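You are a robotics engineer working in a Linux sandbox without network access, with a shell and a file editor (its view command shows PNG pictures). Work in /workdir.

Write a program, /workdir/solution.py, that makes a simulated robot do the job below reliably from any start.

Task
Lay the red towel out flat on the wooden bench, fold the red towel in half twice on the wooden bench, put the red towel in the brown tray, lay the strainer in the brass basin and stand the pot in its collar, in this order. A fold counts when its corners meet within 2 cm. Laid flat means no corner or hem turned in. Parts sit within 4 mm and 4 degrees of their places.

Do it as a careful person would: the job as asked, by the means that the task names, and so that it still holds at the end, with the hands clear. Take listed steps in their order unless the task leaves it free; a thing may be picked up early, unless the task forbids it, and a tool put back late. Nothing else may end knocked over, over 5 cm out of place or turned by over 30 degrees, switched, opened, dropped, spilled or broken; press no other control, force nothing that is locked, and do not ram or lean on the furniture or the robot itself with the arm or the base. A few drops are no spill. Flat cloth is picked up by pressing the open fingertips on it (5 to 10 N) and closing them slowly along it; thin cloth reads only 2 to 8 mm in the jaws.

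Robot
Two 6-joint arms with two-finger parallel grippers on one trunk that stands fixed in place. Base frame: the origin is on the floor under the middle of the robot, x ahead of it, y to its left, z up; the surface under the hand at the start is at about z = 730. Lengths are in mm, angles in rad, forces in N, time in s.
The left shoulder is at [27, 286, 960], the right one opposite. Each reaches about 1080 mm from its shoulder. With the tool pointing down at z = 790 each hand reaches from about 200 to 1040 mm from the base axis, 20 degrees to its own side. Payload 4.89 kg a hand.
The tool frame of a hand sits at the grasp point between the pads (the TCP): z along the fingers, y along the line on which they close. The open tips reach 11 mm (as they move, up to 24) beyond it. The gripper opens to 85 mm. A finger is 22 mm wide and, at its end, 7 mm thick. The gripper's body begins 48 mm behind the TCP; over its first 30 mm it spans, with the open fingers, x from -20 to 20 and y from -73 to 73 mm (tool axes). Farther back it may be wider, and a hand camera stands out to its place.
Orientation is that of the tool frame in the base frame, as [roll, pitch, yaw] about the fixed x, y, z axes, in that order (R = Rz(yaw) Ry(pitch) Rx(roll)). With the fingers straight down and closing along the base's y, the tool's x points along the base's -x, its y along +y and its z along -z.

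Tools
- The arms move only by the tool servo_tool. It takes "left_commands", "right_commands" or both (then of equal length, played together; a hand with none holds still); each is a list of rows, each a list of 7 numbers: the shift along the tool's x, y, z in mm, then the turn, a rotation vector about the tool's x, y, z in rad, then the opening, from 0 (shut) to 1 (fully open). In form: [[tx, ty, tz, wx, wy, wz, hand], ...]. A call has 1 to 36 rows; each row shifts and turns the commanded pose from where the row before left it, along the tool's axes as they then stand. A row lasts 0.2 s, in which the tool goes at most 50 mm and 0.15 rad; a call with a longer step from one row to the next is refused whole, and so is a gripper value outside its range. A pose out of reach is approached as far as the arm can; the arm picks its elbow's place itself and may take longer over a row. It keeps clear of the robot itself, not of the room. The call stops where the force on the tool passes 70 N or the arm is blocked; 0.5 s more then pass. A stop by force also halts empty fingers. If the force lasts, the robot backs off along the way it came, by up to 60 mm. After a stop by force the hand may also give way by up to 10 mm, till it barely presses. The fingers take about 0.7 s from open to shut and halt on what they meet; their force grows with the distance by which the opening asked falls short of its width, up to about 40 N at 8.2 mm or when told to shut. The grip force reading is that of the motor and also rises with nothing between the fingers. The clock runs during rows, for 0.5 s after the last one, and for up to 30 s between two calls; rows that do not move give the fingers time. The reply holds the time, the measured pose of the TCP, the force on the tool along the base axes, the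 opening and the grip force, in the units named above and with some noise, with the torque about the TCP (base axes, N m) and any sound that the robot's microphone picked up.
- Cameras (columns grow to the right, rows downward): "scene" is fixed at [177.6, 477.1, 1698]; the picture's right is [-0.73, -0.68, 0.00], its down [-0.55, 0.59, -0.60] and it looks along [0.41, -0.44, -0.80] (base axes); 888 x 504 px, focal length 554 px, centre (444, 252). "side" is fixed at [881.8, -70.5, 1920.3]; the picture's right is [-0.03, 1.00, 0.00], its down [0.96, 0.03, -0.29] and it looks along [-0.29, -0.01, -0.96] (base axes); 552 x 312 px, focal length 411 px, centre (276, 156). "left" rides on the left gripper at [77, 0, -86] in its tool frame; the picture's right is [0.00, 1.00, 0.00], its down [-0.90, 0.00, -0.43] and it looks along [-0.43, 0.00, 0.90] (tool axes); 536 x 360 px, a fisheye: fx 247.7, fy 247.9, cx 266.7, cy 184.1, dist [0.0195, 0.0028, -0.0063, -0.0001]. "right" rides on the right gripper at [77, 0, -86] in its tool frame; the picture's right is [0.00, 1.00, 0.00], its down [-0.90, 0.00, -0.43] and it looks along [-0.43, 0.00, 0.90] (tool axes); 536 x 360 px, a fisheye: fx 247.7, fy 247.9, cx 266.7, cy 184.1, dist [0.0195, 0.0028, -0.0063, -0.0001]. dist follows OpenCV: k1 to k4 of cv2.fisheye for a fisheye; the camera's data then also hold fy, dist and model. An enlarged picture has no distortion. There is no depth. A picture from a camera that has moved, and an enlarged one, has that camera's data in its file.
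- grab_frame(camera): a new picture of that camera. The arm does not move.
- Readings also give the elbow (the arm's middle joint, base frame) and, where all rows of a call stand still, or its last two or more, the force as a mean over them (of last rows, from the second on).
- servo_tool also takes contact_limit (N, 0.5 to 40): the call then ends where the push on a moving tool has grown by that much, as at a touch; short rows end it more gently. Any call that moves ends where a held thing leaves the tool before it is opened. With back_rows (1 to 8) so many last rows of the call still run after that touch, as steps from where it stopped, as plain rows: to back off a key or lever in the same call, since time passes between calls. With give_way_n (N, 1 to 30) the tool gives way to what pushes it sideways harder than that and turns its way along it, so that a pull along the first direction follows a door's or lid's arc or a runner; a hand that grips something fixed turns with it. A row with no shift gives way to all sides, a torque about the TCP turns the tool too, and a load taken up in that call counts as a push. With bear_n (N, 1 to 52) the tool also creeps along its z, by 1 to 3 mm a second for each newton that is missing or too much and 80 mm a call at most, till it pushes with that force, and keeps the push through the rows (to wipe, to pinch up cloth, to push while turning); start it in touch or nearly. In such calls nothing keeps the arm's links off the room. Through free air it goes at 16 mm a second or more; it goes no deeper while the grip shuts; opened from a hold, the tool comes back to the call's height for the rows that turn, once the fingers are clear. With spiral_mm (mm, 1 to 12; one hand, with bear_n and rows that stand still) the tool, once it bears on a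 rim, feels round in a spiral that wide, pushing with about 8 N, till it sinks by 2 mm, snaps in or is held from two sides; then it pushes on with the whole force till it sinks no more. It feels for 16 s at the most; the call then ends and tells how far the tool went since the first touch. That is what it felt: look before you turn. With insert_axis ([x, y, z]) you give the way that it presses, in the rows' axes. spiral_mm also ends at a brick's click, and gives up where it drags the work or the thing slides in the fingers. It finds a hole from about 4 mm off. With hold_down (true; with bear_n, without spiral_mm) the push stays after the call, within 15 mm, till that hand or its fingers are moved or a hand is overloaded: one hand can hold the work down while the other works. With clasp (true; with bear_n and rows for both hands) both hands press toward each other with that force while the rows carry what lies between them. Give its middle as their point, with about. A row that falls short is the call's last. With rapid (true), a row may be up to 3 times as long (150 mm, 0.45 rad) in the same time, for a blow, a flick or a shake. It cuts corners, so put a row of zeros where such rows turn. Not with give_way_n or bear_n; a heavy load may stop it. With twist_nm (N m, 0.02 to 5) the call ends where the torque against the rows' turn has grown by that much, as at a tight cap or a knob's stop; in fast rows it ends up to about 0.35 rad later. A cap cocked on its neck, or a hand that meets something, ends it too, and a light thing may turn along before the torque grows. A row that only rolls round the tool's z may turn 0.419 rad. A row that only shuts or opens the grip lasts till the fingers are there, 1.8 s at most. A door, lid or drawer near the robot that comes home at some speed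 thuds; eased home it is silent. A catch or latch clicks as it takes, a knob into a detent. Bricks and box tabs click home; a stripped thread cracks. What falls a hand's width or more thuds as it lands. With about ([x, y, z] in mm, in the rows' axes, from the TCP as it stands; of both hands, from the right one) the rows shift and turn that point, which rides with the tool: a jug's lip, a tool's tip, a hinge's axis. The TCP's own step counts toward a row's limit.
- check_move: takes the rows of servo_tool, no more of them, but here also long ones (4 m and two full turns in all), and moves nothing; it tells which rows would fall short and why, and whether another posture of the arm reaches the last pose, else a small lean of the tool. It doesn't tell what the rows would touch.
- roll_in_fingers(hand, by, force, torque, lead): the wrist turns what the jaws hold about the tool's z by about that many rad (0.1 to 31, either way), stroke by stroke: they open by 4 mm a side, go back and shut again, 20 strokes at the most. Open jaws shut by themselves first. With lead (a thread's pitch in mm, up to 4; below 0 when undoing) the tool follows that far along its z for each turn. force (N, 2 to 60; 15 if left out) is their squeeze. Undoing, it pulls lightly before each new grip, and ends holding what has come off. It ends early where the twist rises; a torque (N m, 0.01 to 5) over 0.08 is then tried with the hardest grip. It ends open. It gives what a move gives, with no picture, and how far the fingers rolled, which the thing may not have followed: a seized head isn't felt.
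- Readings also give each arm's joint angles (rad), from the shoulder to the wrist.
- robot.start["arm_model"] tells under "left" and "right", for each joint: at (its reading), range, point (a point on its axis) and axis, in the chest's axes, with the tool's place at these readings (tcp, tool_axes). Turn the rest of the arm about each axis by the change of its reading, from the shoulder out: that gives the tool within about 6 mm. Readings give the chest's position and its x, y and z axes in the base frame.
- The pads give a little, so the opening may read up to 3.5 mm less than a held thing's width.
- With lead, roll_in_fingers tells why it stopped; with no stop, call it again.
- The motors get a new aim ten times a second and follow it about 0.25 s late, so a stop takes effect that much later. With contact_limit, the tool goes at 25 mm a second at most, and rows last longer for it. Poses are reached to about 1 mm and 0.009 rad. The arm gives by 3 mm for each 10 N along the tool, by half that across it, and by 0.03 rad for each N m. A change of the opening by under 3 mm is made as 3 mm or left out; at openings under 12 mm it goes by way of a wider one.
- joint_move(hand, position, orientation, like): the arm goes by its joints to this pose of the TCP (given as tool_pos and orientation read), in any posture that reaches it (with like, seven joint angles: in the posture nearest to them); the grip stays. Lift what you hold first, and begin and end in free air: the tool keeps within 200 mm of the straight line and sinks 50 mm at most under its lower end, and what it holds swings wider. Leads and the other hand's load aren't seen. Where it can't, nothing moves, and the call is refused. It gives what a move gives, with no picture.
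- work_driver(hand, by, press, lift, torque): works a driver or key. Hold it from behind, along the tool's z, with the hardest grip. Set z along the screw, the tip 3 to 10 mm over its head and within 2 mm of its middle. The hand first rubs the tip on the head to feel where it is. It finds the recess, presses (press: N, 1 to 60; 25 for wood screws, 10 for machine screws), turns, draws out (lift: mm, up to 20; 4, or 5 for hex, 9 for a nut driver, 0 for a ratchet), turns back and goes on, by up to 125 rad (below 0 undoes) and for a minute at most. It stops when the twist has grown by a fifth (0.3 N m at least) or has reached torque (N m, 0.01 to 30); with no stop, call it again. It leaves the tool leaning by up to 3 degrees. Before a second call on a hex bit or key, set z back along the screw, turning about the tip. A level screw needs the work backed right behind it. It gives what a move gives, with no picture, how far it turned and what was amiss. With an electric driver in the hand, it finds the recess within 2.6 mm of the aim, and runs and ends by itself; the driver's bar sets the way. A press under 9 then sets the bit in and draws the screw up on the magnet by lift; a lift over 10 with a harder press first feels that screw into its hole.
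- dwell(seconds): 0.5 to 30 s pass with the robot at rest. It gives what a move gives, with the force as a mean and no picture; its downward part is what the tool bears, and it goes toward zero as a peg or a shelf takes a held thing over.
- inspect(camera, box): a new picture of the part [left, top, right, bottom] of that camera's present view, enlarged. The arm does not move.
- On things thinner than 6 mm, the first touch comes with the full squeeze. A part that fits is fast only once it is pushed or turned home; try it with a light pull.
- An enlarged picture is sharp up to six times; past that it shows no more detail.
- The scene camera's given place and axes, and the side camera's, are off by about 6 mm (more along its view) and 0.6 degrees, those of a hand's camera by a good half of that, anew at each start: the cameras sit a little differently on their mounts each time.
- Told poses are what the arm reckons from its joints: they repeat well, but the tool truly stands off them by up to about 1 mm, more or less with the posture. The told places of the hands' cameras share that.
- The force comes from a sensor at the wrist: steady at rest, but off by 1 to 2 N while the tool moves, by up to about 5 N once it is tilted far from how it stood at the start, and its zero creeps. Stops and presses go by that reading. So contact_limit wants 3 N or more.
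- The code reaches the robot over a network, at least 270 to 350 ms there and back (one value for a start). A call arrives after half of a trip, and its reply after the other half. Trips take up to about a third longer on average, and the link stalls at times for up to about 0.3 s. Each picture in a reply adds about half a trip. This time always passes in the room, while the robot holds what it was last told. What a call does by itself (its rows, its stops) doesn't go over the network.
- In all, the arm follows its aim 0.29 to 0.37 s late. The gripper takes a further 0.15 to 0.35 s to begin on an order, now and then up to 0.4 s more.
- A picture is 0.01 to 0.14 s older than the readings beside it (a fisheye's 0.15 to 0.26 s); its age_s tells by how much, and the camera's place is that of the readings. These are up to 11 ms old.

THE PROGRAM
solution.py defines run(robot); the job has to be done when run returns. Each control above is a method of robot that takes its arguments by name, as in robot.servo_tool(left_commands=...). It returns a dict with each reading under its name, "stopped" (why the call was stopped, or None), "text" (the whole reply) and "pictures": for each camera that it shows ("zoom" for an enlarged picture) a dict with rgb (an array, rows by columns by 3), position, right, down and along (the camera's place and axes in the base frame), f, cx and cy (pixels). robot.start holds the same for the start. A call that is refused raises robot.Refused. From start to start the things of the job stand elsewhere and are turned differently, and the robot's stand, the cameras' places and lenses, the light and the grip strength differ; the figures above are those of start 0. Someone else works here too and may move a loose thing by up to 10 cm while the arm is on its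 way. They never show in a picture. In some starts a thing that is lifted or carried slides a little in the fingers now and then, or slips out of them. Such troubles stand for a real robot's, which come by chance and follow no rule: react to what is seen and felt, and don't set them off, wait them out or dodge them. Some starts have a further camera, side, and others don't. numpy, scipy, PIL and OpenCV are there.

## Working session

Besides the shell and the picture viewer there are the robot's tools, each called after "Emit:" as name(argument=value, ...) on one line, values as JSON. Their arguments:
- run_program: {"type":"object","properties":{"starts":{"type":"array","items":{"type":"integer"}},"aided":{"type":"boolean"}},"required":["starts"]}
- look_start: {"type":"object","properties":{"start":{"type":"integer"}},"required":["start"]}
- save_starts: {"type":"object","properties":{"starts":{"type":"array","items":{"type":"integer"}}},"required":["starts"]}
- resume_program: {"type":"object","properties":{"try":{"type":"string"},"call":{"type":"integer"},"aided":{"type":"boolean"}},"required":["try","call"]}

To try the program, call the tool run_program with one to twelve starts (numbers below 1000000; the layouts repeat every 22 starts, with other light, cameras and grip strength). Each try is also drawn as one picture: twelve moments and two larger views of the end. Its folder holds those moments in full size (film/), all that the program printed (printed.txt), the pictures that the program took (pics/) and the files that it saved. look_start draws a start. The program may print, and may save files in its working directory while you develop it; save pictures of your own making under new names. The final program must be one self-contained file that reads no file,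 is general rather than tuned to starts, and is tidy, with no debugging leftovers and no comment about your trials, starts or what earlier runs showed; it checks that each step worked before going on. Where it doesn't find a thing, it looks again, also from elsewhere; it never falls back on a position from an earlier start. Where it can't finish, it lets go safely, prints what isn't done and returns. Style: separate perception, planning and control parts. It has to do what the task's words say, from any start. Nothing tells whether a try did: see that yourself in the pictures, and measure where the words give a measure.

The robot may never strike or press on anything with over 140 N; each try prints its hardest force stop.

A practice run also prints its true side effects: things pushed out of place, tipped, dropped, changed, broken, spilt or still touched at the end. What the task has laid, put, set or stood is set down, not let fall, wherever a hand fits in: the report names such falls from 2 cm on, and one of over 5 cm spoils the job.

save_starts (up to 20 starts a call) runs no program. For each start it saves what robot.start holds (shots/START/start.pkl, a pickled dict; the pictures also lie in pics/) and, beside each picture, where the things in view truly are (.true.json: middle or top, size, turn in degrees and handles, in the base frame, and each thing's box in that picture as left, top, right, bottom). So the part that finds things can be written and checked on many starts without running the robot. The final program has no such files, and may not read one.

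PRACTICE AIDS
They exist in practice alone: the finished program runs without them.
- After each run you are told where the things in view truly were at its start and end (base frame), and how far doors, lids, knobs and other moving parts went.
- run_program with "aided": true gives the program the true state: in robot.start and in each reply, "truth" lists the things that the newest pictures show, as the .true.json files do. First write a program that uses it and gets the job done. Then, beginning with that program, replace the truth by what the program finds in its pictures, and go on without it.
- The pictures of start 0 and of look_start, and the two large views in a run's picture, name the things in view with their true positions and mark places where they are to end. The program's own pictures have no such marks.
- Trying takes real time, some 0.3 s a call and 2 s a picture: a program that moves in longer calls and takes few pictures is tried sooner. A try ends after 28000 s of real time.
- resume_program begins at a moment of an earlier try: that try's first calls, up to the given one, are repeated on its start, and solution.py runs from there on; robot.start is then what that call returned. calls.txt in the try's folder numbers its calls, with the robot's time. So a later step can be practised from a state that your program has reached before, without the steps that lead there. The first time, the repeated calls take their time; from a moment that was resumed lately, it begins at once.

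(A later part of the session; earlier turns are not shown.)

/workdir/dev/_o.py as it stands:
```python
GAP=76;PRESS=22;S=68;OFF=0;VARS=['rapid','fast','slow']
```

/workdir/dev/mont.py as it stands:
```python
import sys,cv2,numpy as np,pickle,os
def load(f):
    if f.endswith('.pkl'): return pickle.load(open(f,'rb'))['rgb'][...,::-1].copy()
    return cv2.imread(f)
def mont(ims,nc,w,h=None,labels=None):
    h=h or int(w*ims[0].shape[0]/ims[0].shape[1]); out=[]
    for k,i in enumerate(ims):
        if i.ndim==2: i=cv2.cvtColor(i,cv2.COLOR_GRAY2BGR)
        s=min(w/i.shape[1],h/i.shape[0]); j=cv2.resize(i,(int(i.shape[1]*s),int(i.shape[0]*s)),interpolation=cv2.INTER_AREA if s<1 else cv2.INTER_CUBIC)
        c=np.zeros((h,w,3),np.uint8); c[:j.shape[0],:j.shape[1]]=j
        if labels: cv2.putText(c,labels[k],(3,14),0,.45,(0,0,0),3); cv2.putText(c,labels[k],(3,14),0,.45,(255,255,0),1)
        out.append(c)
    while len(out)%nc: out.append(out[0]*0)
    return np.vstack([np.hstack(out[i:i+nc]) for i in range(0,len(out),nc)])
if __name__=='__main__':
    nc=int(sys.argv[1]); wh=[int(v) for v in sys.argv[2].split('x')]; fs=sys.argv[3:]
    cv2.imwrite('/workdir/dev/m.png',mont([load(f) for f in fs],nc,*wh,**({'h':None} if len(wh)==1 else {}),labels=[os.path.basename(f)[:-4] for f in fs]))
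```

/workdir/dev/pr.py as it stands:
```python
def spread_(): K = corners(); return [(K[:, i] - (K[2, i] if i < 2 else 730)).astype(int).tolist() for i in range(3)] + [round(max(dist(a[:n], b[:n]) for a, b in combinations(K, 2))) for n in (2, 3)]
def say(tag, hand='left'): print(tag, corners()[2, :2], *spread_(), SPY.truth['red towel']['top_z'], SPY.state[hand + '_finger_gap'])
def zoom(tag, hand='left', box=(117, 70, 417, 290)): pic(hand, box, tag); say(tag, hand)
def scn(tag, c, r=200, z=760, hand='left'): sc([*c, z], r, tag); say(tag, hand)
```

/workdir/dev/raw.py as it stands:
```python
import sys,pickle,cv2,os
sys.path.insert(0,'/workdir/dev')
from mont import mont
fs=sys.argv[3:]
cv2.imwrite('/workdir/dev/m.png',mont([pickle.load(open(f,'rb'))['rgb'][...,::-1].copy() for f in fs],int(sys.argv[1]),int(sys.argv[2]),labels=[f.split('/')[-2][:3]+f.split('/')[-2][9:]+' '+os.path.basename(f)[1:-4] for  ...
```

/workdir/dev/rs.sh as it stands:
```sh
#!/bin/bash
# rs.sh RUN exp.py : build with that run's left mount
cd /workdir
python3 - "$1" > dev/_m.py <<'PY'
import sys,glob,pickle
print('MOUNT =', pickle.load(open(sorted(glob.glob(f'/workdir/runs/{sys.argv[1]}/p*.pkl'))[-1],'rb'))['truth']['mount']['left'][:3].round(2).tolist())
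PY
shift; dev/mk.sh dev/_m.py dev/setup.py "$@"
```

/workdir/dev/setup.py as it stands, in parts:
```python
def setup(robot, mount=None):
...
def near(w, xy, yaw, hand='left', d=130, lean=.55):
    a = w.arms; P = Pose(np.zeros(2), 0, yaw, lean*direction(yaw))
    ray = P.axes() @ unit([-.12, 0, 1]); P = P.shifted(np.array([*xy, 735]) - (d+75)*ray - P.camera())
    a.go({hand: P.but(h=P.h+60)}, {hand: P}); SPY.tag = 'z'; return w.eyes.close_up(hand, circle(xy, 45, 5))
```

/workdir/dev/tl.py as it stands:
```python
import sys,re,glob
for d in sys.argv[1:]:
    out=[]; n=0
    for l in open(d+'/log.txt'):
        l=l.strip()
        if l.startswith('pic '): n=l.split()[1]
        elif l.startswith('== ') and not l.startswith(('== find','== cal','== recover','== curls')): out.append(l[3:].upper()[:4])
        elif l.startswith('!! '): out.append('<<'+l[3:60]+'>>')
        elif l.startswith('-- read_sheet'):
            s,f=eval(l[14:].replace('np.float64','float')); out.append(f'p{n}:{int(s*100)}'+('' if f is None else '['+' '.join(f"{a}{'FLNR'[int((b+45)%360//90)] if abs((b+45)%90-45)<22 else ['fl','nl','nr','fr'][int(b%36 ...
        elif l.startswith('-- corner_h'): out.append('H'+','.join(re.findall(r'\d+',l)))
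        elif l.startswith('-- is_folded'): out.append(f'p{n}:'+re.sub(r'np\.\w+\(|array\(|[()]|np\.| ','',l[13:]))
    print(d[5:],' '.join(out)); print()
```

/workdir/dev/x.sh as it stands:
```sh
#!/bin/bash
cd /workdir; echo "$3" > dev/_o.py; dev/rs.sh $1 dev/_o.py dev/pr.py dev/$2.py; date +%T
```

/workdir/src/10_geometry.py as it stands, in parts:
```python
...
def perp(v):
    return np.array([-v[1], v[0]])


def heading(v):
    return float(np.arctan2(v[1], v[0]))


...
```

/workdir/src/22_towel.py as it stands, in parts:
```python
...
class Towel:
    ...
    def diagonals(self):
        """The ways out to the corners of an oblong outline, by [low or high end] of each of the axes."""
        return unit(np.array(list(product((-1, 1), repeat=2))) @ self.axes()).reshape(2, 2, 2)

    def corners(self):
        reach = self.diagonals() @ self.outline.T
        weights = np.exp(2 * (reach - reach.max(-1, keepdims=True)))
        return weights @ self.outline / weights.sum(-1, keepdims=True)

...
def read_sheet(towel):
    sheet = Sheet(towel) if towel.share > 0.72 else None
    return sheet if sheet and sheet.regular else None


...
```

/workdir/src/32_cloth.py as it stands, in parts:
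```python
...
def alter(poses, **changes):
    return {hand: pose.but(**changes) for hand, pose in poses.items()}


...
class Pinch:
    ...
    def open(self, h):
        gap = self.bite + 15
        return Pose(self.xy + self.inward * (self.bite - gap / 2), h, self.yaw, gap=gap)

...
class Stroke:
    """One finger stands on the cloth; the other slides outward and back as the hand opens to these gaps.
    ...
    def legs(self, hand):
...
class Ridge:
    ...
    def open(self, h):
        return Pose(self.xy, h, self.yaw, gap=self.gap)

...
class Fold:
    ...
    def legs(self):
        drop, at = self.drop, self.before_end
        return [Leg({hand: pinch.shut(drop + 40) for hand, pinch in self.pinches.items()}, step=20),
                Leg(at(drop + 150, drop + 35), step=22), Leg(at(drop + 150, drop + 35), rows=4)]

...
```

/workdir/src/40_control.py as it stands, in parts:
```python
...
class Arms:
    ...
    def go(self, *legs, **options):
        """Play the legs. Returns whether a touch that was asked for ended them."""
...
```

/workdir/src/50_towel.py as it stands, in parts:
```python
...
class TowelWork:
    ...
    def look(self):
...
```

```bash
cd /workdir; python3 dev/st.py runs/084_*; python3 dev/tl.py runs/084_* | cut -c1-700
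```

```text
084_start154 
 flat z [2, 5, 1, 6] gaps [2.4, 2.4]
 f1 right [6, 13, 4] left [-6, 4, 4] True,[154.,421.],0.522,0.014 gaps [3.1] hang [36, 19, 28, 28]
 f2 x[12,5,0,-6] y[-31,6,0,2] z[3,4,9,13] planar 38 3d 39 True,[156.,215.],0.268,0.004
  !! stow stopped in row 28 (right hand): the arm was blocked (forearm o
084_start155 
 flat z [9, 1, 2, 16] gaps [2.5, 2.5]
 f1 right [2, -3, 12] left [8, -17, 17] True,[153.,412.],0.504,0.006 gaps [3.2] hang [21, 25, 2, 36]
 f2 x[-25,-21,0,-2] y[-27,-23,0,-32] z[1,2,2,21] planar 37 3d 37 True,[160.,225.],0.28,0.028
 f2 x[-29,-27,0,-10] y[-23,-22,0,-41] z[6,7,7,27] planar 42 3d 47 False,[162.,237.],0.296,0.054
084_start156 
 flat z [7, 1, 7, 4] gaps [2.4, 2.4]
 f1 right [7, 11, -1] left [-2, 1, 22] True,[150.,411.],0.504,0.001 gaps [3.5] hang [39, 19, 33, 34]
 f2 x[38,0,0,-2] y[-38,6,0,3] z[1,1,2,21] planar 58 3d 61 True,[148.,213.],0.255,0.006
  !! stow stopped in row 30 (right hand): the arm was blocked (forearm o
 f2 x[7,-2,0,-11] y[15,-6,0,23] z[8,7,5,1] planar 30 3d 31 False,[145.,220.],0.256,0.096
084_start158 
  !! calibrate a pose was out of reach
084_start159 
 flat z [3, 19, 1, 6] gaps [2.4, 2.4]
 f1 right [-2, 9, 8] left [-12, 8, 0] True,[153.,416.],0.513,0.011 gaps [3.6] hang [33, 23, 24, 24]
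 f2 x[-11,-7,0,-13] y[-9,0,0,4] z[1,4,14,11] planar 14 3d 19 True,[153.,213.],0.266,0.0
 f2 x[-12,-8,0,-9] y[6,6,0,5] z[6,12,21,21] planar 13 3d 20 True,[154.,211.],0.268,0.002
084_start161 
 flat z [19, 9, 1, 1] gaps [2.4, 2.4]
 f1 right [2, 12, 21] left [-4, 9, -3] True,[153.,418.],0.515,0.009 gaps [3.6] hang [35, 26, 31, 30]
 f2 x[22,-13,0,-4] y[-36,4,0,9] z[1,8,13,2] planar 53 3d 54 True,[156.,217.],0.27,0.007
 f2 x[-24,-19,0,-18] y[-6,6,0,-14] z[6,13,21,10] planar 25 3d 29 True,[159.,225.],0.284,0.024
084_start163 
 flat z [1, 1, 3, 7] gaps [2.3, 2.3]
 f1 right [-2, 3, -1] left [-1, 0, 7] True,[153.,417.],0.515,0.001 gaps [3.1] hang [28, 17, 30, 34]
 f2 x[34,12,0,0] y[-35,14,0,-1] z[1,1,6,10] planar 54 3d 54 True,[151.,215.],0.261,0.007
 f2 x[4,8,0,-3] y[5,20,0,-9] z[16,11,16,22] planar 31 3d 33 True,[157.,225.],0.283,0.014
084_start164 
 flat z [1, 1, 1, 13] gaps [2.4, 2.4]
 f1 right [-1, 1, 2] left [-2, 5, 7] True,[154.,418.],0.52,0.012 gaps [3.7] hang [26, 22, 30, 65]
 f2 x[-11,-9,0,-12] y[-5,6,0,-30] z[1,2,13,17] planar 36 3d 39 False,[167.,214.],0.259,0.225
 flat z [14, 10, 7, 13] gaps [2.4, 2.4]
 f1 right [3, 10, 17] left [2, 4, 15] True,[153.,420.],0.523,0.007 gaps [3.7] hang [37, 24, 32, 29]
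084_start166 
 flat z [1, 1, 1, 5] gaps [2.4, 2.4]
 f1 right [-3, 5, -4] left [-25, 14, -1] True,[153.,415.],0.51,0.007 gaps [3.6] hang [28, 18, 37, 29]
 f2 x[-16,-22,0,-21] y[-8,22,0,9] z[4,1,16,12] planar 31 3d 35 True,[151.,213.],0.26,0.001
 f2 x[-20,-17,0,-26] y[30,42,0,1] z[11,6,23,28] planar 45 3d 48 False,[160.,233.],0.289,0.04
084_start168 
  !! trail the cloth was not caught
  !! trail the cloth was not caught
  !! trail the cloth was not caught
  !! spread stopped in row 17 (right hand): the held thing left the tool
 flat z [1, 1, 1, 8] gaps [2.7, 2.3]
084_start173 
 flat z [11, 1, 1, 16] gaps [2.6, 2.6]
 f1 right [-2, 7, 4] left [-6, -21, 17] True,[152.,416.],0.513,0.003 gaps [3.8] hang [30, 22, 23, 41]
 f2 x[-5,1,0,-5] y[-14,-3,0,-19] z[1,1,15,28] planar 20 3d 32 True,[158.,215.],0.27,0.001
 f2 x[-4,-1,0,-7] y[1,3,0,-21] z[6,7,24,33] planar 25 3d 36 True,[170.,226.],0.285,0.01
084_start175 
 flat z [1, 9, 5, 1] gaps [2.8, 2.8]
 f1 right [1, -2, 6] left [10, -14, -1] True,[150.,414.],0.509,0.0 gaps [5.3] hang [26, 26, 24, 40]
 f2 x[-6,1,0,15] y[-10,-4,0,-9] z[1,10,15,13] planar 21 3d 24 True,[153.,211.],0.263,0.01
 f2 x[-5,-1,0,12] y[-4,-3,0,-16] z[6,14,17,17] planar 21 3d 24 True,[158.,220.],0.275,0.008
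084_start154 p11:21 TRAI p12:34 TRAI p13:44 SPRE p14:101[14nr] STRO p15:102[9nr] STRO p16:101[17R 11R 8nr 7R] SPRE p17:37 TRAI p18:38 SPRE p19:59 SPRE p20:56 SPRE p21:91[29nr 25R 13fl_ 13L] STRO p22:95[26L 14fl_] STRO p23:93[25L 15fl_] SPRE p24:98[25nl] STRO p25:99[] H0,14,5,3 STRO p28:100[14nl] H0,4,6,5 SPRE p31:101[21nr 8L] STRO p32:102[] H0,13,3,1 STRO p35:102[] H1,0,4,2 FOLD p40:1,True_,[154.,421.],0.522,0.014 FOLD p43:2,True_,[156.,215.],0.268,0.004 STOW <<stow stopped in row 28 (right hand): the arm was blocked >>

084_start155 p9:21 TRAI p10:39 TRAI p11:42 TRAI p12:53 SPRE p13:68 SPRE p14:87[35nl 28N 28N 25N] STRO p15:98[] H5,11,2,0 FOLD p20:1,True_,[153.,412.],0.504,0.006 FOLD p23:2,True_,[160.,225.],0.28,0.028 STOW p27:2,False,[162.,237.],0.296,0.054

084_start156 p9:19 TRAI p10:39 SPRE p11:77[102N 86N 77N] STRO p12:80[73N 68N 63N] SPRE p13:91[37nl 36N 34N 34N] STRO p14:92[33F_ 32F_ 32F_ 31F_] SPRE p15:90[35R 35R 34R 33R] STRO p16:91[35R 34R 33R 32R] SPRE p17:98[28nr 14fl] STRO p18:99[] H13,6,0,13 STRO p21:99[] H14,7,0,12 FOLD p26:1,True_,[150.,411.],0.504,0.001 FOLD p29:2,True_,[148.,213.],0.255,0.006 STOW <<stow stopped in row 30 (right hand): the arm was blocked >> p33:2,False_,[145.,220.],0.256,0.096 p33:26 TRAI p34:30 TRAI p35:38 SPRE p36:55 SPRE p37:80 SPRE

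084_start158 <<calibrate a pose was out of reach>>

084_start159 p9:23 TRAI p10:30 SPRE p11:55 SPRE p12:63 SPRE p13:91[37R 34R 30R 29R] STRO p14:93[36R 36R 33R 31R] SPRE p15:96[50nr 21nr 9L] STRO p16:100[8L] STRO p17:101[] H0,5,8,6 FOLD p22:1,True_,[153.,416.],0.513,0.011 FOLD p25:2,True_,[153.,213.],0.266,0.0 STOW p29:2,True_,[154.,211.],0.268,0.002

084_start161 p9:24 TRAI p10:40 SPRE p11:56 SPRE p12:44 SPRE p13:97[23nr 10L] STRO p14:100[] SPRE p15:100[13nr 7fl] STRO p16:101[] H9,5,0,8 FOLD p21:1,True_,[153.,418.],0.515,0.009 FOLD p24:2,True_,[156.,217.],0.27,0.007 STOW p28:2,True_,[159.,225.],0.284,0.024

084_start163 p9:20 TRAI p10:31 TRAI p11:44 SPRE p12:82[68nl 42L 39N 36L] STRO p13:82[79N 51N 39nl 34nl] SPRE p14:99[14fr_ 7F_] H3,0,9,1 SPRE p17:98[35nr 14N] STRO p18:101[] H2,7,0,2 FOLD p23:1,True_,[153.,417.],0.515,0.001 FOLD p26:2,True_,[151.,215.],0.261,0.007 STOW p30:2,True_,[157.,225.],0.283,0.014

084_start164 p9:23 TRAI p10:49 SPRE p11:72 SPRE p12:101[] H1,11,0,3 FOLD p17:1,True_,[154.,418.],0.52,0.012 FOLD p20:2,False_,[167.,214.],0.259,0.225 p20:26 TRAI p21:27 TRAI p22:42 SPRE p23:56 SPRE p24:93[38nl 19nr 18L] STRO p25:99[] H12,3,0,1 STRO p28:99[20nr] H0,4,2,2 SPRE p31:100[24nl 7fr] STRO p32:102[12fr 9nl] STRO p33:102[12fr 10nl] SPRE p34:101[20nr] STRO p35:102[] H1,3,0,2 FOLD p40:1,True_,[153.,420.],0.523,0.007 FOLD

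084_start166 p9:23 TRAI p10:27 TRAI p11:30 TRAI p12:33 SPRE p13:91[60nr 24N 11fl_] STRO p14:97[35nr 17nr 11fl_] STRO p15:55 p16:55 SPRE p17:86[78N 59N 42N 27N] STRO p18:86[83N 66N 51N 31N] SPRE p19:97[24nl 19fr_ 8N] STRO p20:99[19fr_] H3,11,0,2 SPRE p23:98[31nr 7N] STRO p24:99[] H2,4,0,2 FOLD p29:1,True_,[153.,415.],0.51,0.007 FOLD p32:2,True_,[151.,213.],0.26,0.001 STOW p36:2,False,[160.,233.],0.289,0.04

084_start168 p9:23 TRAI p10:31 TRAI <<trail the cloth was not caught>> p11:31 TRAI <<trail the cloth was not caught>> p12:32 TRAI <<trail the cloth was not caught>> p13:32 TRAI p14:35 SPRE <<spread stopped in row 17 (right hand): the held thing lef>> p15:22 TRAI p16:46 SPRE p17:68 SPRE p18:83[78L 74L 64L 45L] STRO p19:92[37L 37L 37L 36L] SPRE p20:92[32L 31L 31fl_ 30L] STRO p21:93[42L 40L 38L 37L_] SPRE p22:93[39nl 39L 37L 37L] STRO p23:99[10L] STRO p24:99[9L] H5,18,3,0 STRO p27:99[22L 16L 10L] H4,6,2,0 SPRE p30:101[10nr] STRO p31:101[] H0,6,0,1 FOLD

084_start173 p9:22 TRAI p10:35 TRAI p11:51 SPRE p12:77[98N 95N 11nr] STRO p13:80[125N 89N 44N] SPRE p14:87[59L 58L 57L 50L] STRO p15:86[72L 64L 58L 56fl_] SPRE p16:87[96nl 47fl_ 44nl 12fl] STRO p17:96[24fl_] SPRE p18:96[40nl 11nl] STRO p19:100[12nl 10L] STRO p20:100[16L 10L] H5,7,5,0 SPRE p23:100[] H13,5,5,0 STRO p26:101[] H0,6,3,0 FOLD p31:1,True_,[152.,416.],0.513,0.003 FOLD p34:2,True_,[158.,215.],0.27,0.001 STOW p38:2,True_,[170.,226.],0.285,0.01

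084_start175 p9:21 TRAI p10:33 TRAI p11:34 TRAI p12:40 SPRE p13:48 SPRE p14:44 SPRE p15:92[39L 36fl_ 29L 27L] STRO p16:92[39L 38fl_ 32L 26L] SPRE p17:97[45nl 16nl] STRO p18:98[10nl] STRO p19:100[8nl] H0,8,4,9 FOLD p24:1,True_,[150.,414.],0.509,0.0 FOLD p27:2,True_,[153.,211.],0.263,0.01 STOW p31:2,True_,[158.,220.],0.275,0.008
```

```bash
cd /workdir && grep -h "blocked" runs/084_start15[46]/log.txt | cut -c1-420; grep -B3 '!! cal' runs/084_start158/log.txt | cut -c1-400; cat > dev/hist.py <<'EOF'
import sys,re,numpy as np
for d in sys.argv[1:]:
    H=['']*4; last=None; mode=''; done=set(); idx=None
    for l in open(d+'/log.txt'):
        if l.startswith('pic') and '[[' in l: last=np.array(eval(l[l.index('[['):l.index(']]')+2]))-[0,0,730]
        if l.startswith('== '): prev=mode; mode=l.split()[1]; done=set()
        if l.startswith('-- corner_h'): hs=l[18:].strip()
        if l.startswith('  [') and mode in('trail','spread'):
            for h,p in re.findall(r'([lr]) (\[[^\]]*\]) F',l):
                p=np.array(eval(p))
                if p[2]<30 and h not in done:
                    done.add(h); dd=np.linalg.norm(last[:,:2]-p[:2],axis=1); k=dd.argmin()
                    if dd[k]<50: H[k]+=f'{mode[0]}{dd[k]:.0f} '
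        if l.startswith('ST pre1'):
            K=last; c=K[:,:2]-K[:,:2].mean(0); idx=[np.argmax(c@s) for s in ([-1,-1],[1,-1],[1,1],[-1,1])]; F=K[idx]
        if l.startswith('  ['): P={h:np.array(eval(p)) for h,p in re.findall(r'([lr]) (\[[^\]]*\]) F',l)}
        if l.startswith('ST hang1'):
            K=last[idx]; print(d[-3:],hs,*[f"| {n} z{F[i,2]} out{s*(K[i,0]-P[h][0]):.0f} up{K[i,2]} {H[idx[i]]}" for i,(n,s,h) in enumerate((('nr',-1,'r'),('fr',1,'r'),('fl',1,'l'),('nl',-1,'l')))])
EOF
python3 dev/hist.py runs/084_*
```

```text
  [1345] t=596.3 r [452.0, -453.3, 77.1] F[1.1, 0.8, 1.0] g3.8 the right forearm leant on something, up to 35 N | stops so far: 1 | stopped in row 28 (right hand): the arm was blocked (forearm on something outside); the commanded pose is now the measured one
!! stow stopped in row 28 (right hand): the arm was blocked (forearm on something outside); the commanded pose is now the measured one
  [957] t=438.5 r [425.2, -644.2, 78.7] F[1.4, -2.0, 1.3] g2.4 the right forearm leant on something, up to 28 N | stops so far: 1 | stopped in row 30 (right hand): the arm was blocked (forearm on something outside); the commanded pose is now the measured one
!! stow stopped in row 30 (right hand): the arm was blocked (forearm on something outside); the commanded pose is now the measured one
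pic 8 calibrate [[857, 356, 731], [729, 414, 731], [708, 335, 731], [822, 490, 731]] 0.21 795.0
  [50] t=39.7 l [586.8, 640.9, 261.1] F[1.3, 0.0, -1.0] g85.0 r [754.7, 376.4, 398.5] F[1.1, -2.9, -2.4] g85.0 right hand out of reach, approached as far as the arm can: row 8 (row 8: joint 3 at its end (1 is at the shoulder); short by 6.0 mm and 0.122 rad)
   joints [-0.635, 0.215, 0.0, 1.728, 1.941, 1.567, -0.635] [0.686, 1.295, 0.0, 0.019, 2.304, 1.396, 1.419]
!! calibrate a pose was out of reach
154 [1. 0. 4. 2.] | nr z2 out11 up40 s10 s15 s21 s13  | fr z5 out-0 up32 t17 s12 s18 s10  | fl z1 out-0 up36 s16 s4  | nl z6 out12 up32 s18 t13 s38 s13 s10 s13 
155 [ 5. 11.  2.  0.] | nr z9 out24 up37 s11  | fr z1 out11 up32 t24 s16  | fl z2 out1 up32  | nl z16 out22 up41 t10 t17 s18 
156 [14.  7.  0. 12.] | nr z7 out5 up40 s20 s14  | fr z1 out-8 up34 s21 s18  | fl z7 out12 up31 t5 s43 s10  | nl z4 out33 up37 s19 
159 [0. 5. 8. 6.] | nr z3 out12 up32 s32  | fr z19 out24 up43 s16 s3 s8  | fl z1 out1 up34 s16 s8  | nl z6 out4 up32 s28 s7 
161 [9. 5. 0. 8.] | nr z19 out20 up39 s17  | fr z9 out8 up37 s16 s16  | fl z1 out4 up37 s16 s13  | nl z1 out-7 up36 s11 s12 s12 
163 [2. 7. 0. 2.] | nr z1 out13 up36 s17 s9  | fr z1 out-10 up32 s17  | fl z3 out-2 up33 s21  | nl z7 out14 up35 t23 s34 s17 
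164 [ 1. 11.  0.  3.] | nr z1 out5 up33 s11 s14  | fr z1 out-4 up32 s32  | fl z1 out-4 up37 t17  | nl z13 out14 up36 s17 
164 [1. 3. 0. 2.] | nr z14 out17 up40 s11 s14 s15 s16  | fr z10 out1 up36 s32 s18 s15  | fl z7 out2 up37 t17 s14  | nl z13 out24 up41 s17 s14 s23 s16 
166 [2. 4. 0. 2.] | nr z1 out5 up37 s16 s17 s4  | fr z1 out-6 up34 s18  | fl z1 out-10 up40 t20 s7  | nl z5 out17 up33 t15 s18 s17 s14 
168 [0. 6. 0. 1.] | nr z1 out6 up34 s15 s15  | fr z1 out-3 up33 t17 t17 t18 t18 s5 s17 s16  | fl z1 out-5 up32 t18 s13 s19 s20  | nl z8 out12 up32 s18 s23 s38 
173 [0. 6. 3. 0.] | nr z11 out11 up32 t8 s14 s15  | fr z1 out-7 up33 s18 s14  | fl z1 out-20 up41 t45 s44 s33 s11  | nl z16 out35 up38 s30 
175 [0. 8. 4. 9.] | nr z1 out14 up37 t18 s16 s13 s16  | fr z9 out-7 up36 s18  | fl z5 out21 up33 t32 s35  | nl z1 out14 up43 s18 s15 s15 
```

```bash
cd /workdir && for r in runs/0{49,50,51,52,53,54,55,56}_*; do echo "## $r"; head -c 900 $r/printed.txt; done; cat dev/e3[3-5].py | cut -c1-260 | head -50
```

```text
## runs/049_start132
[[731, -140, 733], [724, -140, 731], [716, -131, 753], [729, -133, 747]]
[6.9, 2.6]
took [[741, -141, 733], [734, -141, 731], [724, -134, 753], [739, -133, 748]]
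Tray(xy=array([ 448., -402.]), yaw=np.float64(0.06000000000000072)) None
hang [[456, -491, 789], [442, -481, 780], [485, -493, 818], [476, -488, 800]]
EXC Trouble('a pose was out of reach')
## runs/050_start140
[[735, -168, 731], [738, -180, 738], [452, -191, 731], [438, -167, 736]]
(22, 45) (0, 15) 1 [-0.3  0.7  3.4] [[735, -168, 731], [737, -181, 738], [451, -187, 731], [439, -164, 736]]
(22, 35) (-10, 0) 1 [-0.1  0.5  3.4] [[729, -172, 731], [731, -184, 738], [444, -188, 731], [432, -163, 736]]
(22, 35) (0, -10) -3 [-1.6  2.7 12. ] [[730, -172, 731], [732, -184, 738], [448, -199, 731], [434, -174, 736]]
(22, 35) (0, 15) -3 [-2.4  2.6 12.9] [[730, -172, 731], [732, -184, 738], [447, -193, 731], [435, -170, 736]]
## runs/051_start132
start [ 724 -140  731] [[7, 0, 2], [5, 7, 16], [-8, 9, 22]]
uncurl [ 726 -140  731] [[7, -1, 1], [6, 6, 15], [-4, 5, 15]]
[7.3, 2.3]
took [ 753 -128  731] [[7, 0, 1], [4, 8, 18], [-20, -9, 13]]
hang [ 442 -472  780] [[6, 56, -36], [20, 67, -29], [41, -15, 33]]
laid [ 524 -469  736] [[-9, 54, 0], [25, 76, 1], [2, -21, 4]]
EXC Trouble('a pose was out of reach')
## runs/052_start132
[5.6, 7.9]
took [ 727 -145  731] [[7, -1, 2], [6, 7, 17], [-9, 7, 22]]
hang [ 435 -495  817] [[19, -1, -4], [33, 11, -3], [37, 10, 15]]
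end [ 370 -493  750] [[6, -5, -7], [12, 5, -14], [55, 6, -14]]
False
## runs/053_start132
[5.3, 7.6]
took [ 728 -145  731] [[7, -1, 2], [5, 8, 16], [-10, 8, 22]]
hang [ 437 -491  818] [[20, -2, -3], [34, 10, -1], [37, 9, 16]]
end [ 519 -489  736] [[17, 2, 0], [21, 15, 17], [0, 5, 21]]
False
## runs/054_start132
[5.3, 7.6]
took [ 727 -144  731] [[7, -1, 2], [6, 8, 16], [-9, 8, 22]]
hang [ 438 -492  818] [[21, -1, -3], [34, 12, -1], [38, 8, 17]]
end [ 524 -490  736] [[-7, 3, 10], [5, 14, 21], [-22, 10, 33]]
False
## runs/055_start129
flat [431 212 750] [[-13, -400, -17], [273, -411, -14], [290, -7, -19]] 750.0
[array([419.98577614,  18.84694698]), array([716.7724387 ,   4.52514768])] [[424.11650483  17.21234249]
 [712.04030356   2.07690014]]
[2.5, 2.9]
took [430 195 750] [[-13, -365, -17], [275, -377, -14], [291, -4, -19]] 752.0
hang [424  38 761] [[1, -31, -6], [286, -29, -6], [289, -23, -4]] 959.0
laid [414 -64 731] [[4, -1, 4], [289, -21, 6], [295, -16, 2]] 756.0
fold1 [415 -64 731] [[3, -1, 5], [288, -21, 6], [294, -16, 2]] 744.0
[3.2, 4.0]
took [445 -67 731] [[5, -1, 5], [224, -17, 7], [227, -18, 3]] 766.0
hang [566 -60 772] [[-18, -20, 17], [7, -15, 9], [7, -16, 5]] 917.0
laid [592 -71 733] [[-23, -11, -2], [8, -5, 3], [4, -6, 2]] 770.0
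fold2 [592 -72 733] [[-23, -10, -2], [8, -4, 3], [5, -6, 2]] 756.0
## runs/056_start129
[array([419.99487291,  18.47223104]), array([716.99254349,   4.41250954])] [[423.96394186  17.29860338]
 [712.08798422   2.1947215 ]]
[2.9, 2.9]
fold1 [432 -70 731] [[-13, -24, 13], [273, -38, 8], [277, -38, 3]] 744.0
[2.5, 7.2]
took [445 -71 731] [[-3, -21, 18], [239, -33, 8], [248, -32, 6]] 757.0
hang [591 -89 756] [[-26, -12, 7], [2, -17, 36], [6, -2, 3]] 908.0
laid [ 702 -106  745] [[-13, -7, -14], [-34, -6, -1], [-1, 4, 2]] 764.0
fold2 [ 702 -107  745] [[-13, -6, -14], [-33, -6, -1], [-1, 5, 2]] 756.0
[5.1, 9.7]
took [ 705 -109  744] [[-13, -6, -13], [-33, -4, 0], [-1, 5, 3]] 775.0
hang [ 397 -718  810] [[-23, -7, 5], [1, -18, 35], [3, 1, 3]] 952.0
EXC Trouble('a pose was out of reach')
def st(tag, c, r=90): sc([*c[:2], 740], r, tag); K = corners(); print(tag, K[1].astype(int), (K[[0, 3, 2]] - K[1]).astype(int).tolist())
def run(robot):
    w = setup(robot, MOUNT); a = w.arms; t = w.look(); Stowing.AWAY = AWAY
    tray = w.scene.tray; plan = Stowing(t); w.take(plan.pinches); print([a.opening(h) for h in HANDS]); st('took', t.middle, 150)
    a.go(*plan.carried(tray)); st('hang', tray.xy, 200)
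    a.go(*plan.laid(tray)); w.let_go(HANDS); w.at_tray = True; a.go({'left': w.parked['left']}); t = w.look(); st('end', tray.xy, 150); print(is_folded(t, 2))
@dataclass(frozen=True)
class Ridge:
    xy: np.ndarray
    yaw: float
    gap: float
    def open(self, h): return Pose(self.xy, h, self.yaw, gap=self.gap)
    def shut(self, h): return Pose(self.xy, h, self.yaw, gap=0.0)
def st(tag, c, r=90, z=740):
    sc([*c[:2], z], r, tag); K = corners(); print(tag, K[1].astype(int), (K[[0, 3, 2]] - K[1]).astype(int).tolist(), SPY.truth['red towel']['top_z'])
def mv(P, by, h, lean=(0, 0)): return {k: p.but(xy=p.xy + by, h=h, lean=lean) for k, p in P.items()}
def lay(P, off, way, drop, drag, hend, lean=TRAIL):
    legs = [Leg(mv(P, off - (drop / 2 + drag + 15) * way, drop + 25), step=15)]
    for s in np.linspace(0, 1, 13)[1:]:
        a = s * np.pi / 2
        legs.append(Leg(mv(P, off + (drop * np.sin(a) - drop / 2 - drag * (1 - s)) * way, hend + (drop + 10 - hend) * np.cos(a), -lean * s * way), step=30))
    return legs
def run(robot):
    w = setup(robot, MOUNT); a = w.arms; t = w.look(); s = read_sheet(t); st('flat', t.middle, 260)
    ends = [s.flap_at(s.SIZE * [k, .5]).xy for k in (0, 1)]; print(ends, t.corners().mean(1))
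    u = unit(ends[1] - ends[0]); way = perp(u)
    for order in (1, -1):
        R = {h: Ridge(xy, yaw_for(way, heading(d + [1.2, 0])), G1) for h, (xy, d) in zip(HANDS, [(ends[0] + 14 * u, u), (ends[1] - 14 * u, -u)][::order])}
        P = {h: r.shut(0) for h, r in R.items()}; legs = lay(P, 0, way, 200 - G1 / 2, 40, 10)
        if a.can_go([Leg(alter(P, h=110)), Leg(P), *legs]): break
    w.take(R); print([a.opening(h) for h in HANDS]); st('took', t.middle, 260)
    a.go(Leg(mv(P, 0, 215), step=20)); st('hang', t.middle, 220, 830)
    a.go(*legs); st('laid', t.middle, 220); w.let_go(HANDS); t = w.look(); st('fold1', t.middle, 220); is_folded(t, 1)
    C = t.corners(); ends = C.mean(0)[::-1]; u = unit(ends[0] - ends[1]); way = perp(u); m = ends.mean(0)
    R = {h: Ridge(m + SIDE[h] * 86 * u, heading(-way) - SIDE[h] * np.pi / 2, G2) for h in HANDS}
    P = {h: r.shut(0) for h, r in R.items()}; legs = lay(P, 0, way, 150 - G2 / 2, 40, 15, 0.4)
    w.take(R); print([a.opening(h) for h in HANDS]); st('took', t.middle, 200)
    a.go(Leg(mv(P, 0, 160), step=20)); st('hang', t.middle, 180, 800)
    a.go(*legs); st('laid', t.middle, 160); w.let_go(HANDS); t = w.look(); st('fold2', t.middle, 160); is_folded(t, 2)
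@dataclass(frozen=True)
class Ridge:
    xy: np.ndarray
    yaw: float
    gap: float
    def open(self, h): return Pose(self.xy, h, self.yaw, gap=self.gap)
    def shut(self, h): return Pose(self.xy, h, self.yaw, gap=0.0)
def st(tag, c, r=90, z=740):
    sc([*c[:2], z], r, tag); K = corners(); print(tag, K[1].astype(int), (K[[0, 3, 2]] - K[1]).astype(int).tolist(), SPY.truth['red towel']['top_z'])
def mv(P, by, h, lean=(0, 0)): return {k: p.but(xy=p.xy + by, h=h, lean=lean) for k, p in P.items()}
def lay(P, off, way, drop, drag, hend, lean=TRAIL):
```

```bash
cd /workdir && python3 dev/raw.py 4 400 runs/084_start{154,156,163,164}/p*hang2*.pkl runs/084_start{154,156,163}/p*pre3*.pkl; ls runs/084_start154 | tail -12
```

```text
p037_curls.pkl
p038_took1.pkl
p039_hang1.pkl
p040_f1.pkl
p041_took2.pkl
p042_hang2.pkl
p043_f2.pkl
p044_pre3.pkl
p045_find_tray.pkl
pics
printed.txt
solution.py
```

View /workdir/dev/m.png

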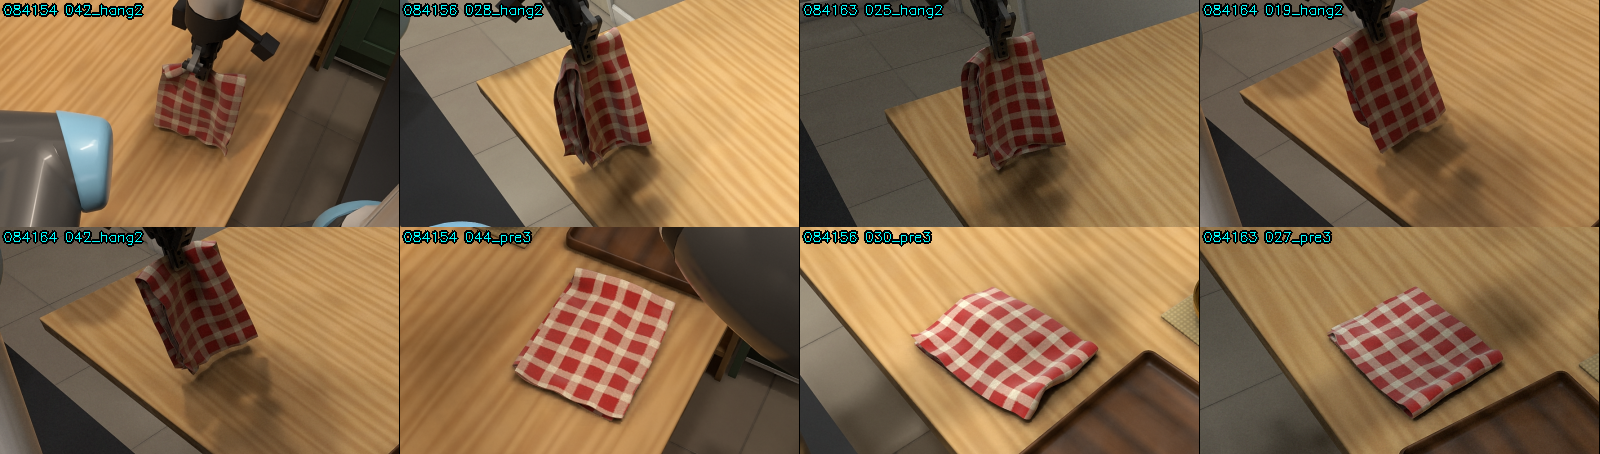

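```bash
cd /workdir && cat > dev/e53.py <<'EOF'
def run(robot):
    w = setup(robot, MOUNT); a = w.arms; t = w.look(); K = corners(); k = 1; D = t.diagonals()[0, 1]; s = read_sheet(t)
    def rel(tag):
        near(w, c, heading(D) - np.pi / 2, 'left', d=110, lean=1.15); K = corners(); print(tag, np.round([(K[k] - K[3])[:2] @ D, (K[k] - K[3])[:2] @ perp(D), K[k, 2] - 730]))
    c = K[k, :2] + 5 * D; rel('start')
    for stand, gaps in SEQ:
        st = Stroke(c - stand * D, D, np.array(gaps, float)); L = st.legs('left')
        a.go(alter(L[0].goals, h=100), *L); rel(f'{stand} {min(gaps[6:])}')
EOF
dev/x.sh 037_start129 e53 "SEQ=[(60,[14,22,30,38,46,54,54,54]),(60,[14,22,30,38,46,54,54,49,44,44,44]),(60,[14,22,30,38,46,54,54,48,42,36,32,32,32]),(60,[14,22,30,38,46,54,54,48,42,36,28,20,20,20])]"
```

```text
11:14:54
```

Emit:
resume_program(try="037_start129", call=112, aided=true)

```text
start 129: the program ran to its end; ended at 441 s after 6 calls; force stops 0; side effects: none; picture: runs/085_start129/film.png
truly, at the start (base frame, mm): red towel middle [622.0, 61.0, 751.0], its own corners [[717.0, 0.0, 731.0], [591.0, 72.0, 732.0], [570.0, -6.0, 731.0], [693.0, 124.0, 731.0]], 21% lying open; wooden bench top [678.0, -370.0, 730.0], turned 90.0 degrees; towel tray top [391.0, -663.0, 735.0], turned -91.0 degrees; brass basin middle [657.0, -512.0, 755.0], turned 160.0 degrees; brass strainer middle [628.0, -723.0, 744.0], turned -90.0 degrees; brass water pot middle [787.0, -681.0, 783.0], turned 135.0 degrees; brown tray middle [391.0, -663.0, 741.0], turned -91.0 degrees; reed mat middle [678.0, -635.0, 732.0], turned -90.0 degrees
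truly, at the end (base frame, mm): red towel middle [568.0, 9.0, 731.0], its own corners [[418.0, -188.0, 733.0], [431.0, 212.0, 750.0], [721.0, 205.0, 731.0], [704.0, -199.0, 736.0]], 100% lying open; wooden bench top [678.0, -370.0, 730.0], turned 90.0 degrees; towel tray top [391.0, -663.0, 735.0], turned -91.0 degrees; brass basin middle [657.0, -512.0, 755.0], turned 160.0 degrees; brass strainer middle [628.0, -723.0, 744.0], turned -90.0 degrees; brass water pot middle [787.0, -681.0, 783.0], turned 135.0 degrees; reed mat middle [678.0, -635.0, 732.0], turned -90.0 degrees; brown tray middle [391.0, -663.0, 741.0], turned -91.0 degrees
EXC Trouble('a pose was out of reach')
```

```bash
cd /workdir && python3 dev/raw.py 3 420 runs/085*/p00[2-6]*.pkl runs/084_start154/p045*; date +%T
```

```text
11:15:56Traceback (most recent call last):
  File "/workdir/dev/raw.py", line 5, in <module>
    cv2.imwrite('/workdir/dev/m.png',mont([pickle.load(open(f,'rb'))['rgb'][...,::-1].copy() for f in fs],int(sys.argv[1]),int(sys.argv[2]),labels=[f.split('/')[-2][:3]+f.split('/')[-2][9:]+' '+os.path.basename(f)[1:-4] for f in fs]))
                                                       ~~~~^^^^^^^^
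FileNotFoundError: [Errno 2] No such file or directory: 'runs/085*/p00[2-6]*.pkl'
```

View /workdir/dev/m.png

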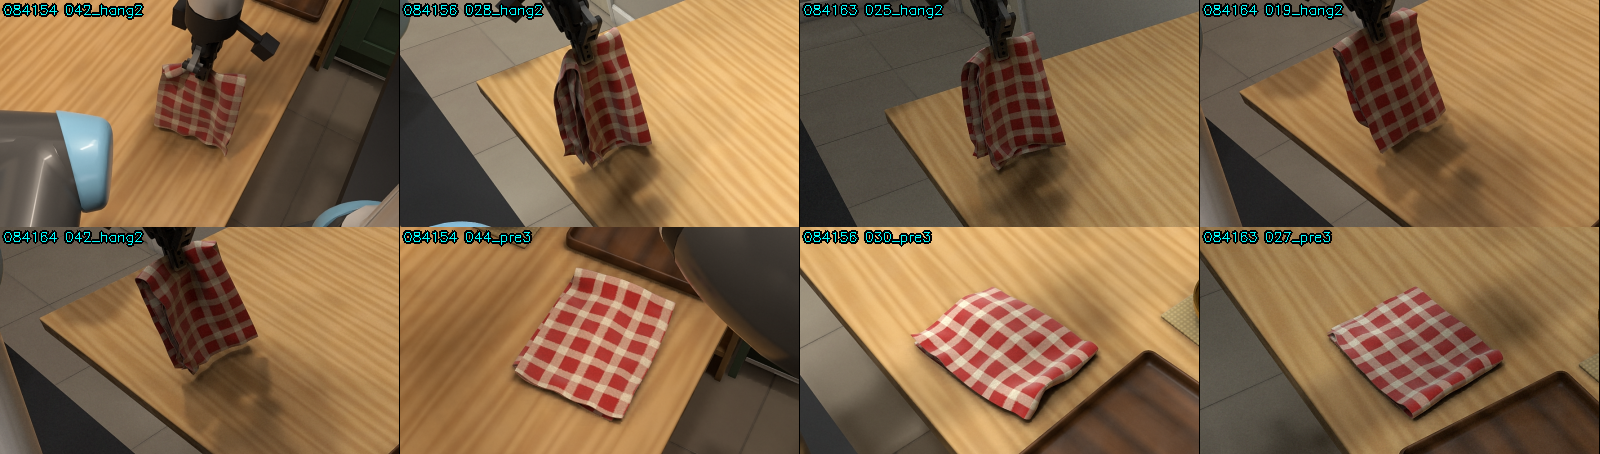

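```bash
cd /workdir && sed -i "s/near(w, c, heading(D) - np.pi \/ 2, 'left', d=110, lean=1.15)/near(w, c, -2.3, 'left', d=110, lean=1.1)/" dev/e53.py && dev/x.sh 037_start129 e53 "$(cat dev/_o.py)"
```

```text
11:16:04
```

Emit:
resume_program(try="037_start129", call=112, aided=true)

```text
start 129: the program ran to its end; ended at 525 s after 23 calls; force stops 0; side effects: none; picture: runs/086_start129/film.png
truly, at the start (base frame, mm): red towel middle [622.0, 61.0, 751.0], its own corners [[717.0, 0.0, 731.0], [591.0, 72.0, 732.0], [570.0, -6.0, 731.0], [693.0, 124.0, 731.0]], 21% lying open; wooden bench top [678.0, -370.0, 730.0], turned 90.0 degrees; towel tray top [391.0, -663.0, 735.0], turned -91.0 degrees; brass basin middle [657.0, -512.0, 755.0], turned 160.0 degrees; brass strainer middle [628.0, -723.0, 744.0], turned -90.0 degrees; brass water pot middle [787.0, -681.0, 783.0], turned 135.0 degrees; brown tray middle [391.0, -663.0, 741.0], turned -91.0 degrees; reed mat middle [678.0, -635.0, 732.0], turned -90.0 degrees
truly, at the end (base frame, mm): red towel middle [550.0, 39.0, 732.0], its own corners [[401.0, -158.0, 733.0], [427.0, 207.0, 753.0], [702.0, 235.0, 731.0], [686.0, -169.0, 736.0]], 98% lying open; wooden bench top [678.0, -370.0, 730.0], turned 90.0 degrees; towel tray top [391.0, -663.0, 735.0], turned -91.0 degrees; brass basin middle [657.0, -512.0, 755.0], turned 160.0 degrees; brass strainer middle [628.0, -723.0, 744.0], turned -90.0 degrees; brass water pot middle [787.0, -681.0, 783.0], turned 135.0 degrees; reed mat middle [678.0, -635.0, 732.0], turned -90.0 degrees; brown tray middle [391.0, -663.0, 741.0], turned -91.0 degrees
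start [488. -74.  20.]
60 54 [488. -69.  19.]
60 44 [483. -70.  21.]
60 32 [478. -68.  22.]
60 20 [453. -61.  23.]
```

```bash
cd /workdir && python3 dev/raw.py 3 420 runs/086*/p00[2-6]*.pkl runs/084_start154/p045*
```

```text
(no output)
```

View /workdir/dev/m.png

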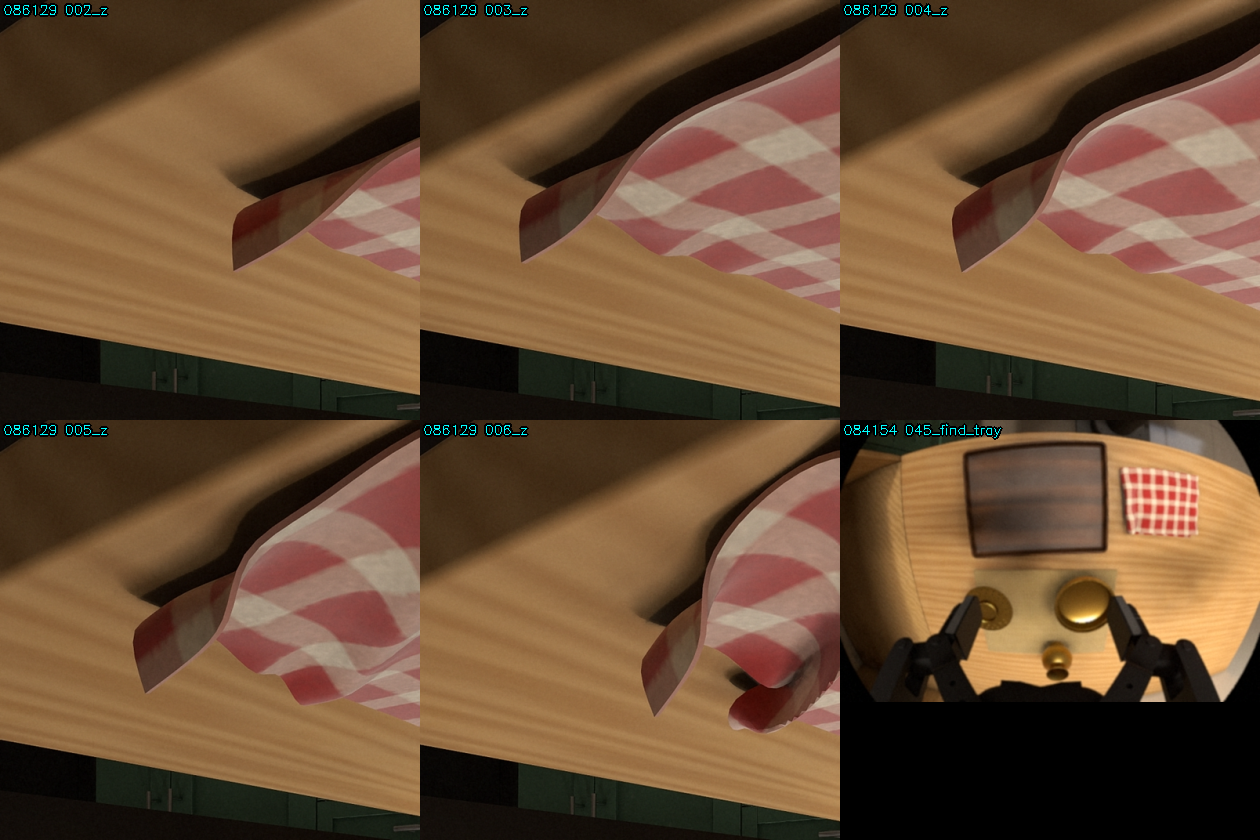

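```bash
cd /workdir && python3 - <<'EOF'
import re,glob,numpy as np
for d in sorted(glob.glob('runs/084_*'))+['runs/037_start129']:
    R={'l':[],'r':[]}; prev={}
    for l in open(d+'/log.txt'):
        for h,p,F,g in re.findall(r'([lr]) (\[[^\]]*\]) F(\[[^\]]*\]) g([\d.]+)',l):
            p=eval(p);F=eval(F);g=float(g)
            if 50<g<62 and p[2]<25 and h in prev:
                tip=np.interp(g,[20, 30, 40, 50, 60, 70, 85], [24, 23.2, 22.3, 20.8, 18.7, 16.1, 10.8])
                R[h].append(f'{p[2]-tip+0.3*(F[2]-prev[h]):.1f}/{F[2]-prev[h]:.0f}')
            prev[h]=F[2]
    print(d[-3:],'L',*R['l'][:7],' R',*R['r'][:6])
EOF
```

```text
154 L 4.9/6 3.1/4 2.8/3 1.8/2 3.8/4 2.2/2 3.1/3  R 2.4/3 5.7/9 3.4/4 2.3/2 2.2/2 2.3/3
155 L 4.2/5 3.6/3 1.7/2 1.9/2 1.9/2  R 3.5/4 2.9/3
156 L 4.5/6 5.1/7 2.2/3 3.7/4 3.0/2 2.9/4 5.5/7  R 2.6/3 1.8/1 1.8/2 1.6/1 1.5/1 2.6/3
158 L  R
159 L 5.3/8 3.6/5 2.2/2 2.2/3 2.5/4  R 2.4/2 3.6/4 4.0/5 2.5/2
161 L 5.2/8 2.4/3 1.7/1 3.2/4 2.5/4  R 2.0/2 2.6/4 1.5/1 2.1/2
163 L 5.4/7 1.7/1 1.8/1 3.2/4 1.8/2  R 3.4/4 3.0/3 2.3/2
164 L 2.8/4 3.2/4 2.9/4 5.4/7 2.3/3 3.3/4 3.7/6  R 1.6/1 1.5/1 4.6/6 4.2/6 1.4/1 2.1/3
166 L 4.0/6 6.3/8 2.5/2 2.7/3 2.1/2 2.5/4 2.5/4  R 2.0/2 4.7/4 2.0/2 2.2/2
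168 L 4.8/7 4.5/5 5.1/6 5.0/6 5.1/6 3.0/4 5.3/7  R 2.0/2 2.8/2 2.1/2 1.8/2 1.8/2 1.8/1
173 L 4.4/6 5.0/6 4.0/4 4.9/7 3.6/5 1.8/2 2.5/4  R 4.8/6 2.3/2 2.3/2 2.6/3 1.9/1
175 L 4.2/6 4.3/5 5.9/7 3.2/3 4.6/5 3.4/5 2.9/3  R 3.7/4 3.2/2 1.9/2 1.3/-0
129 L 4.2/5 2.5/4 1.8/3 1.8/1  R 2.0/2 2.2/2 2.0/2
```

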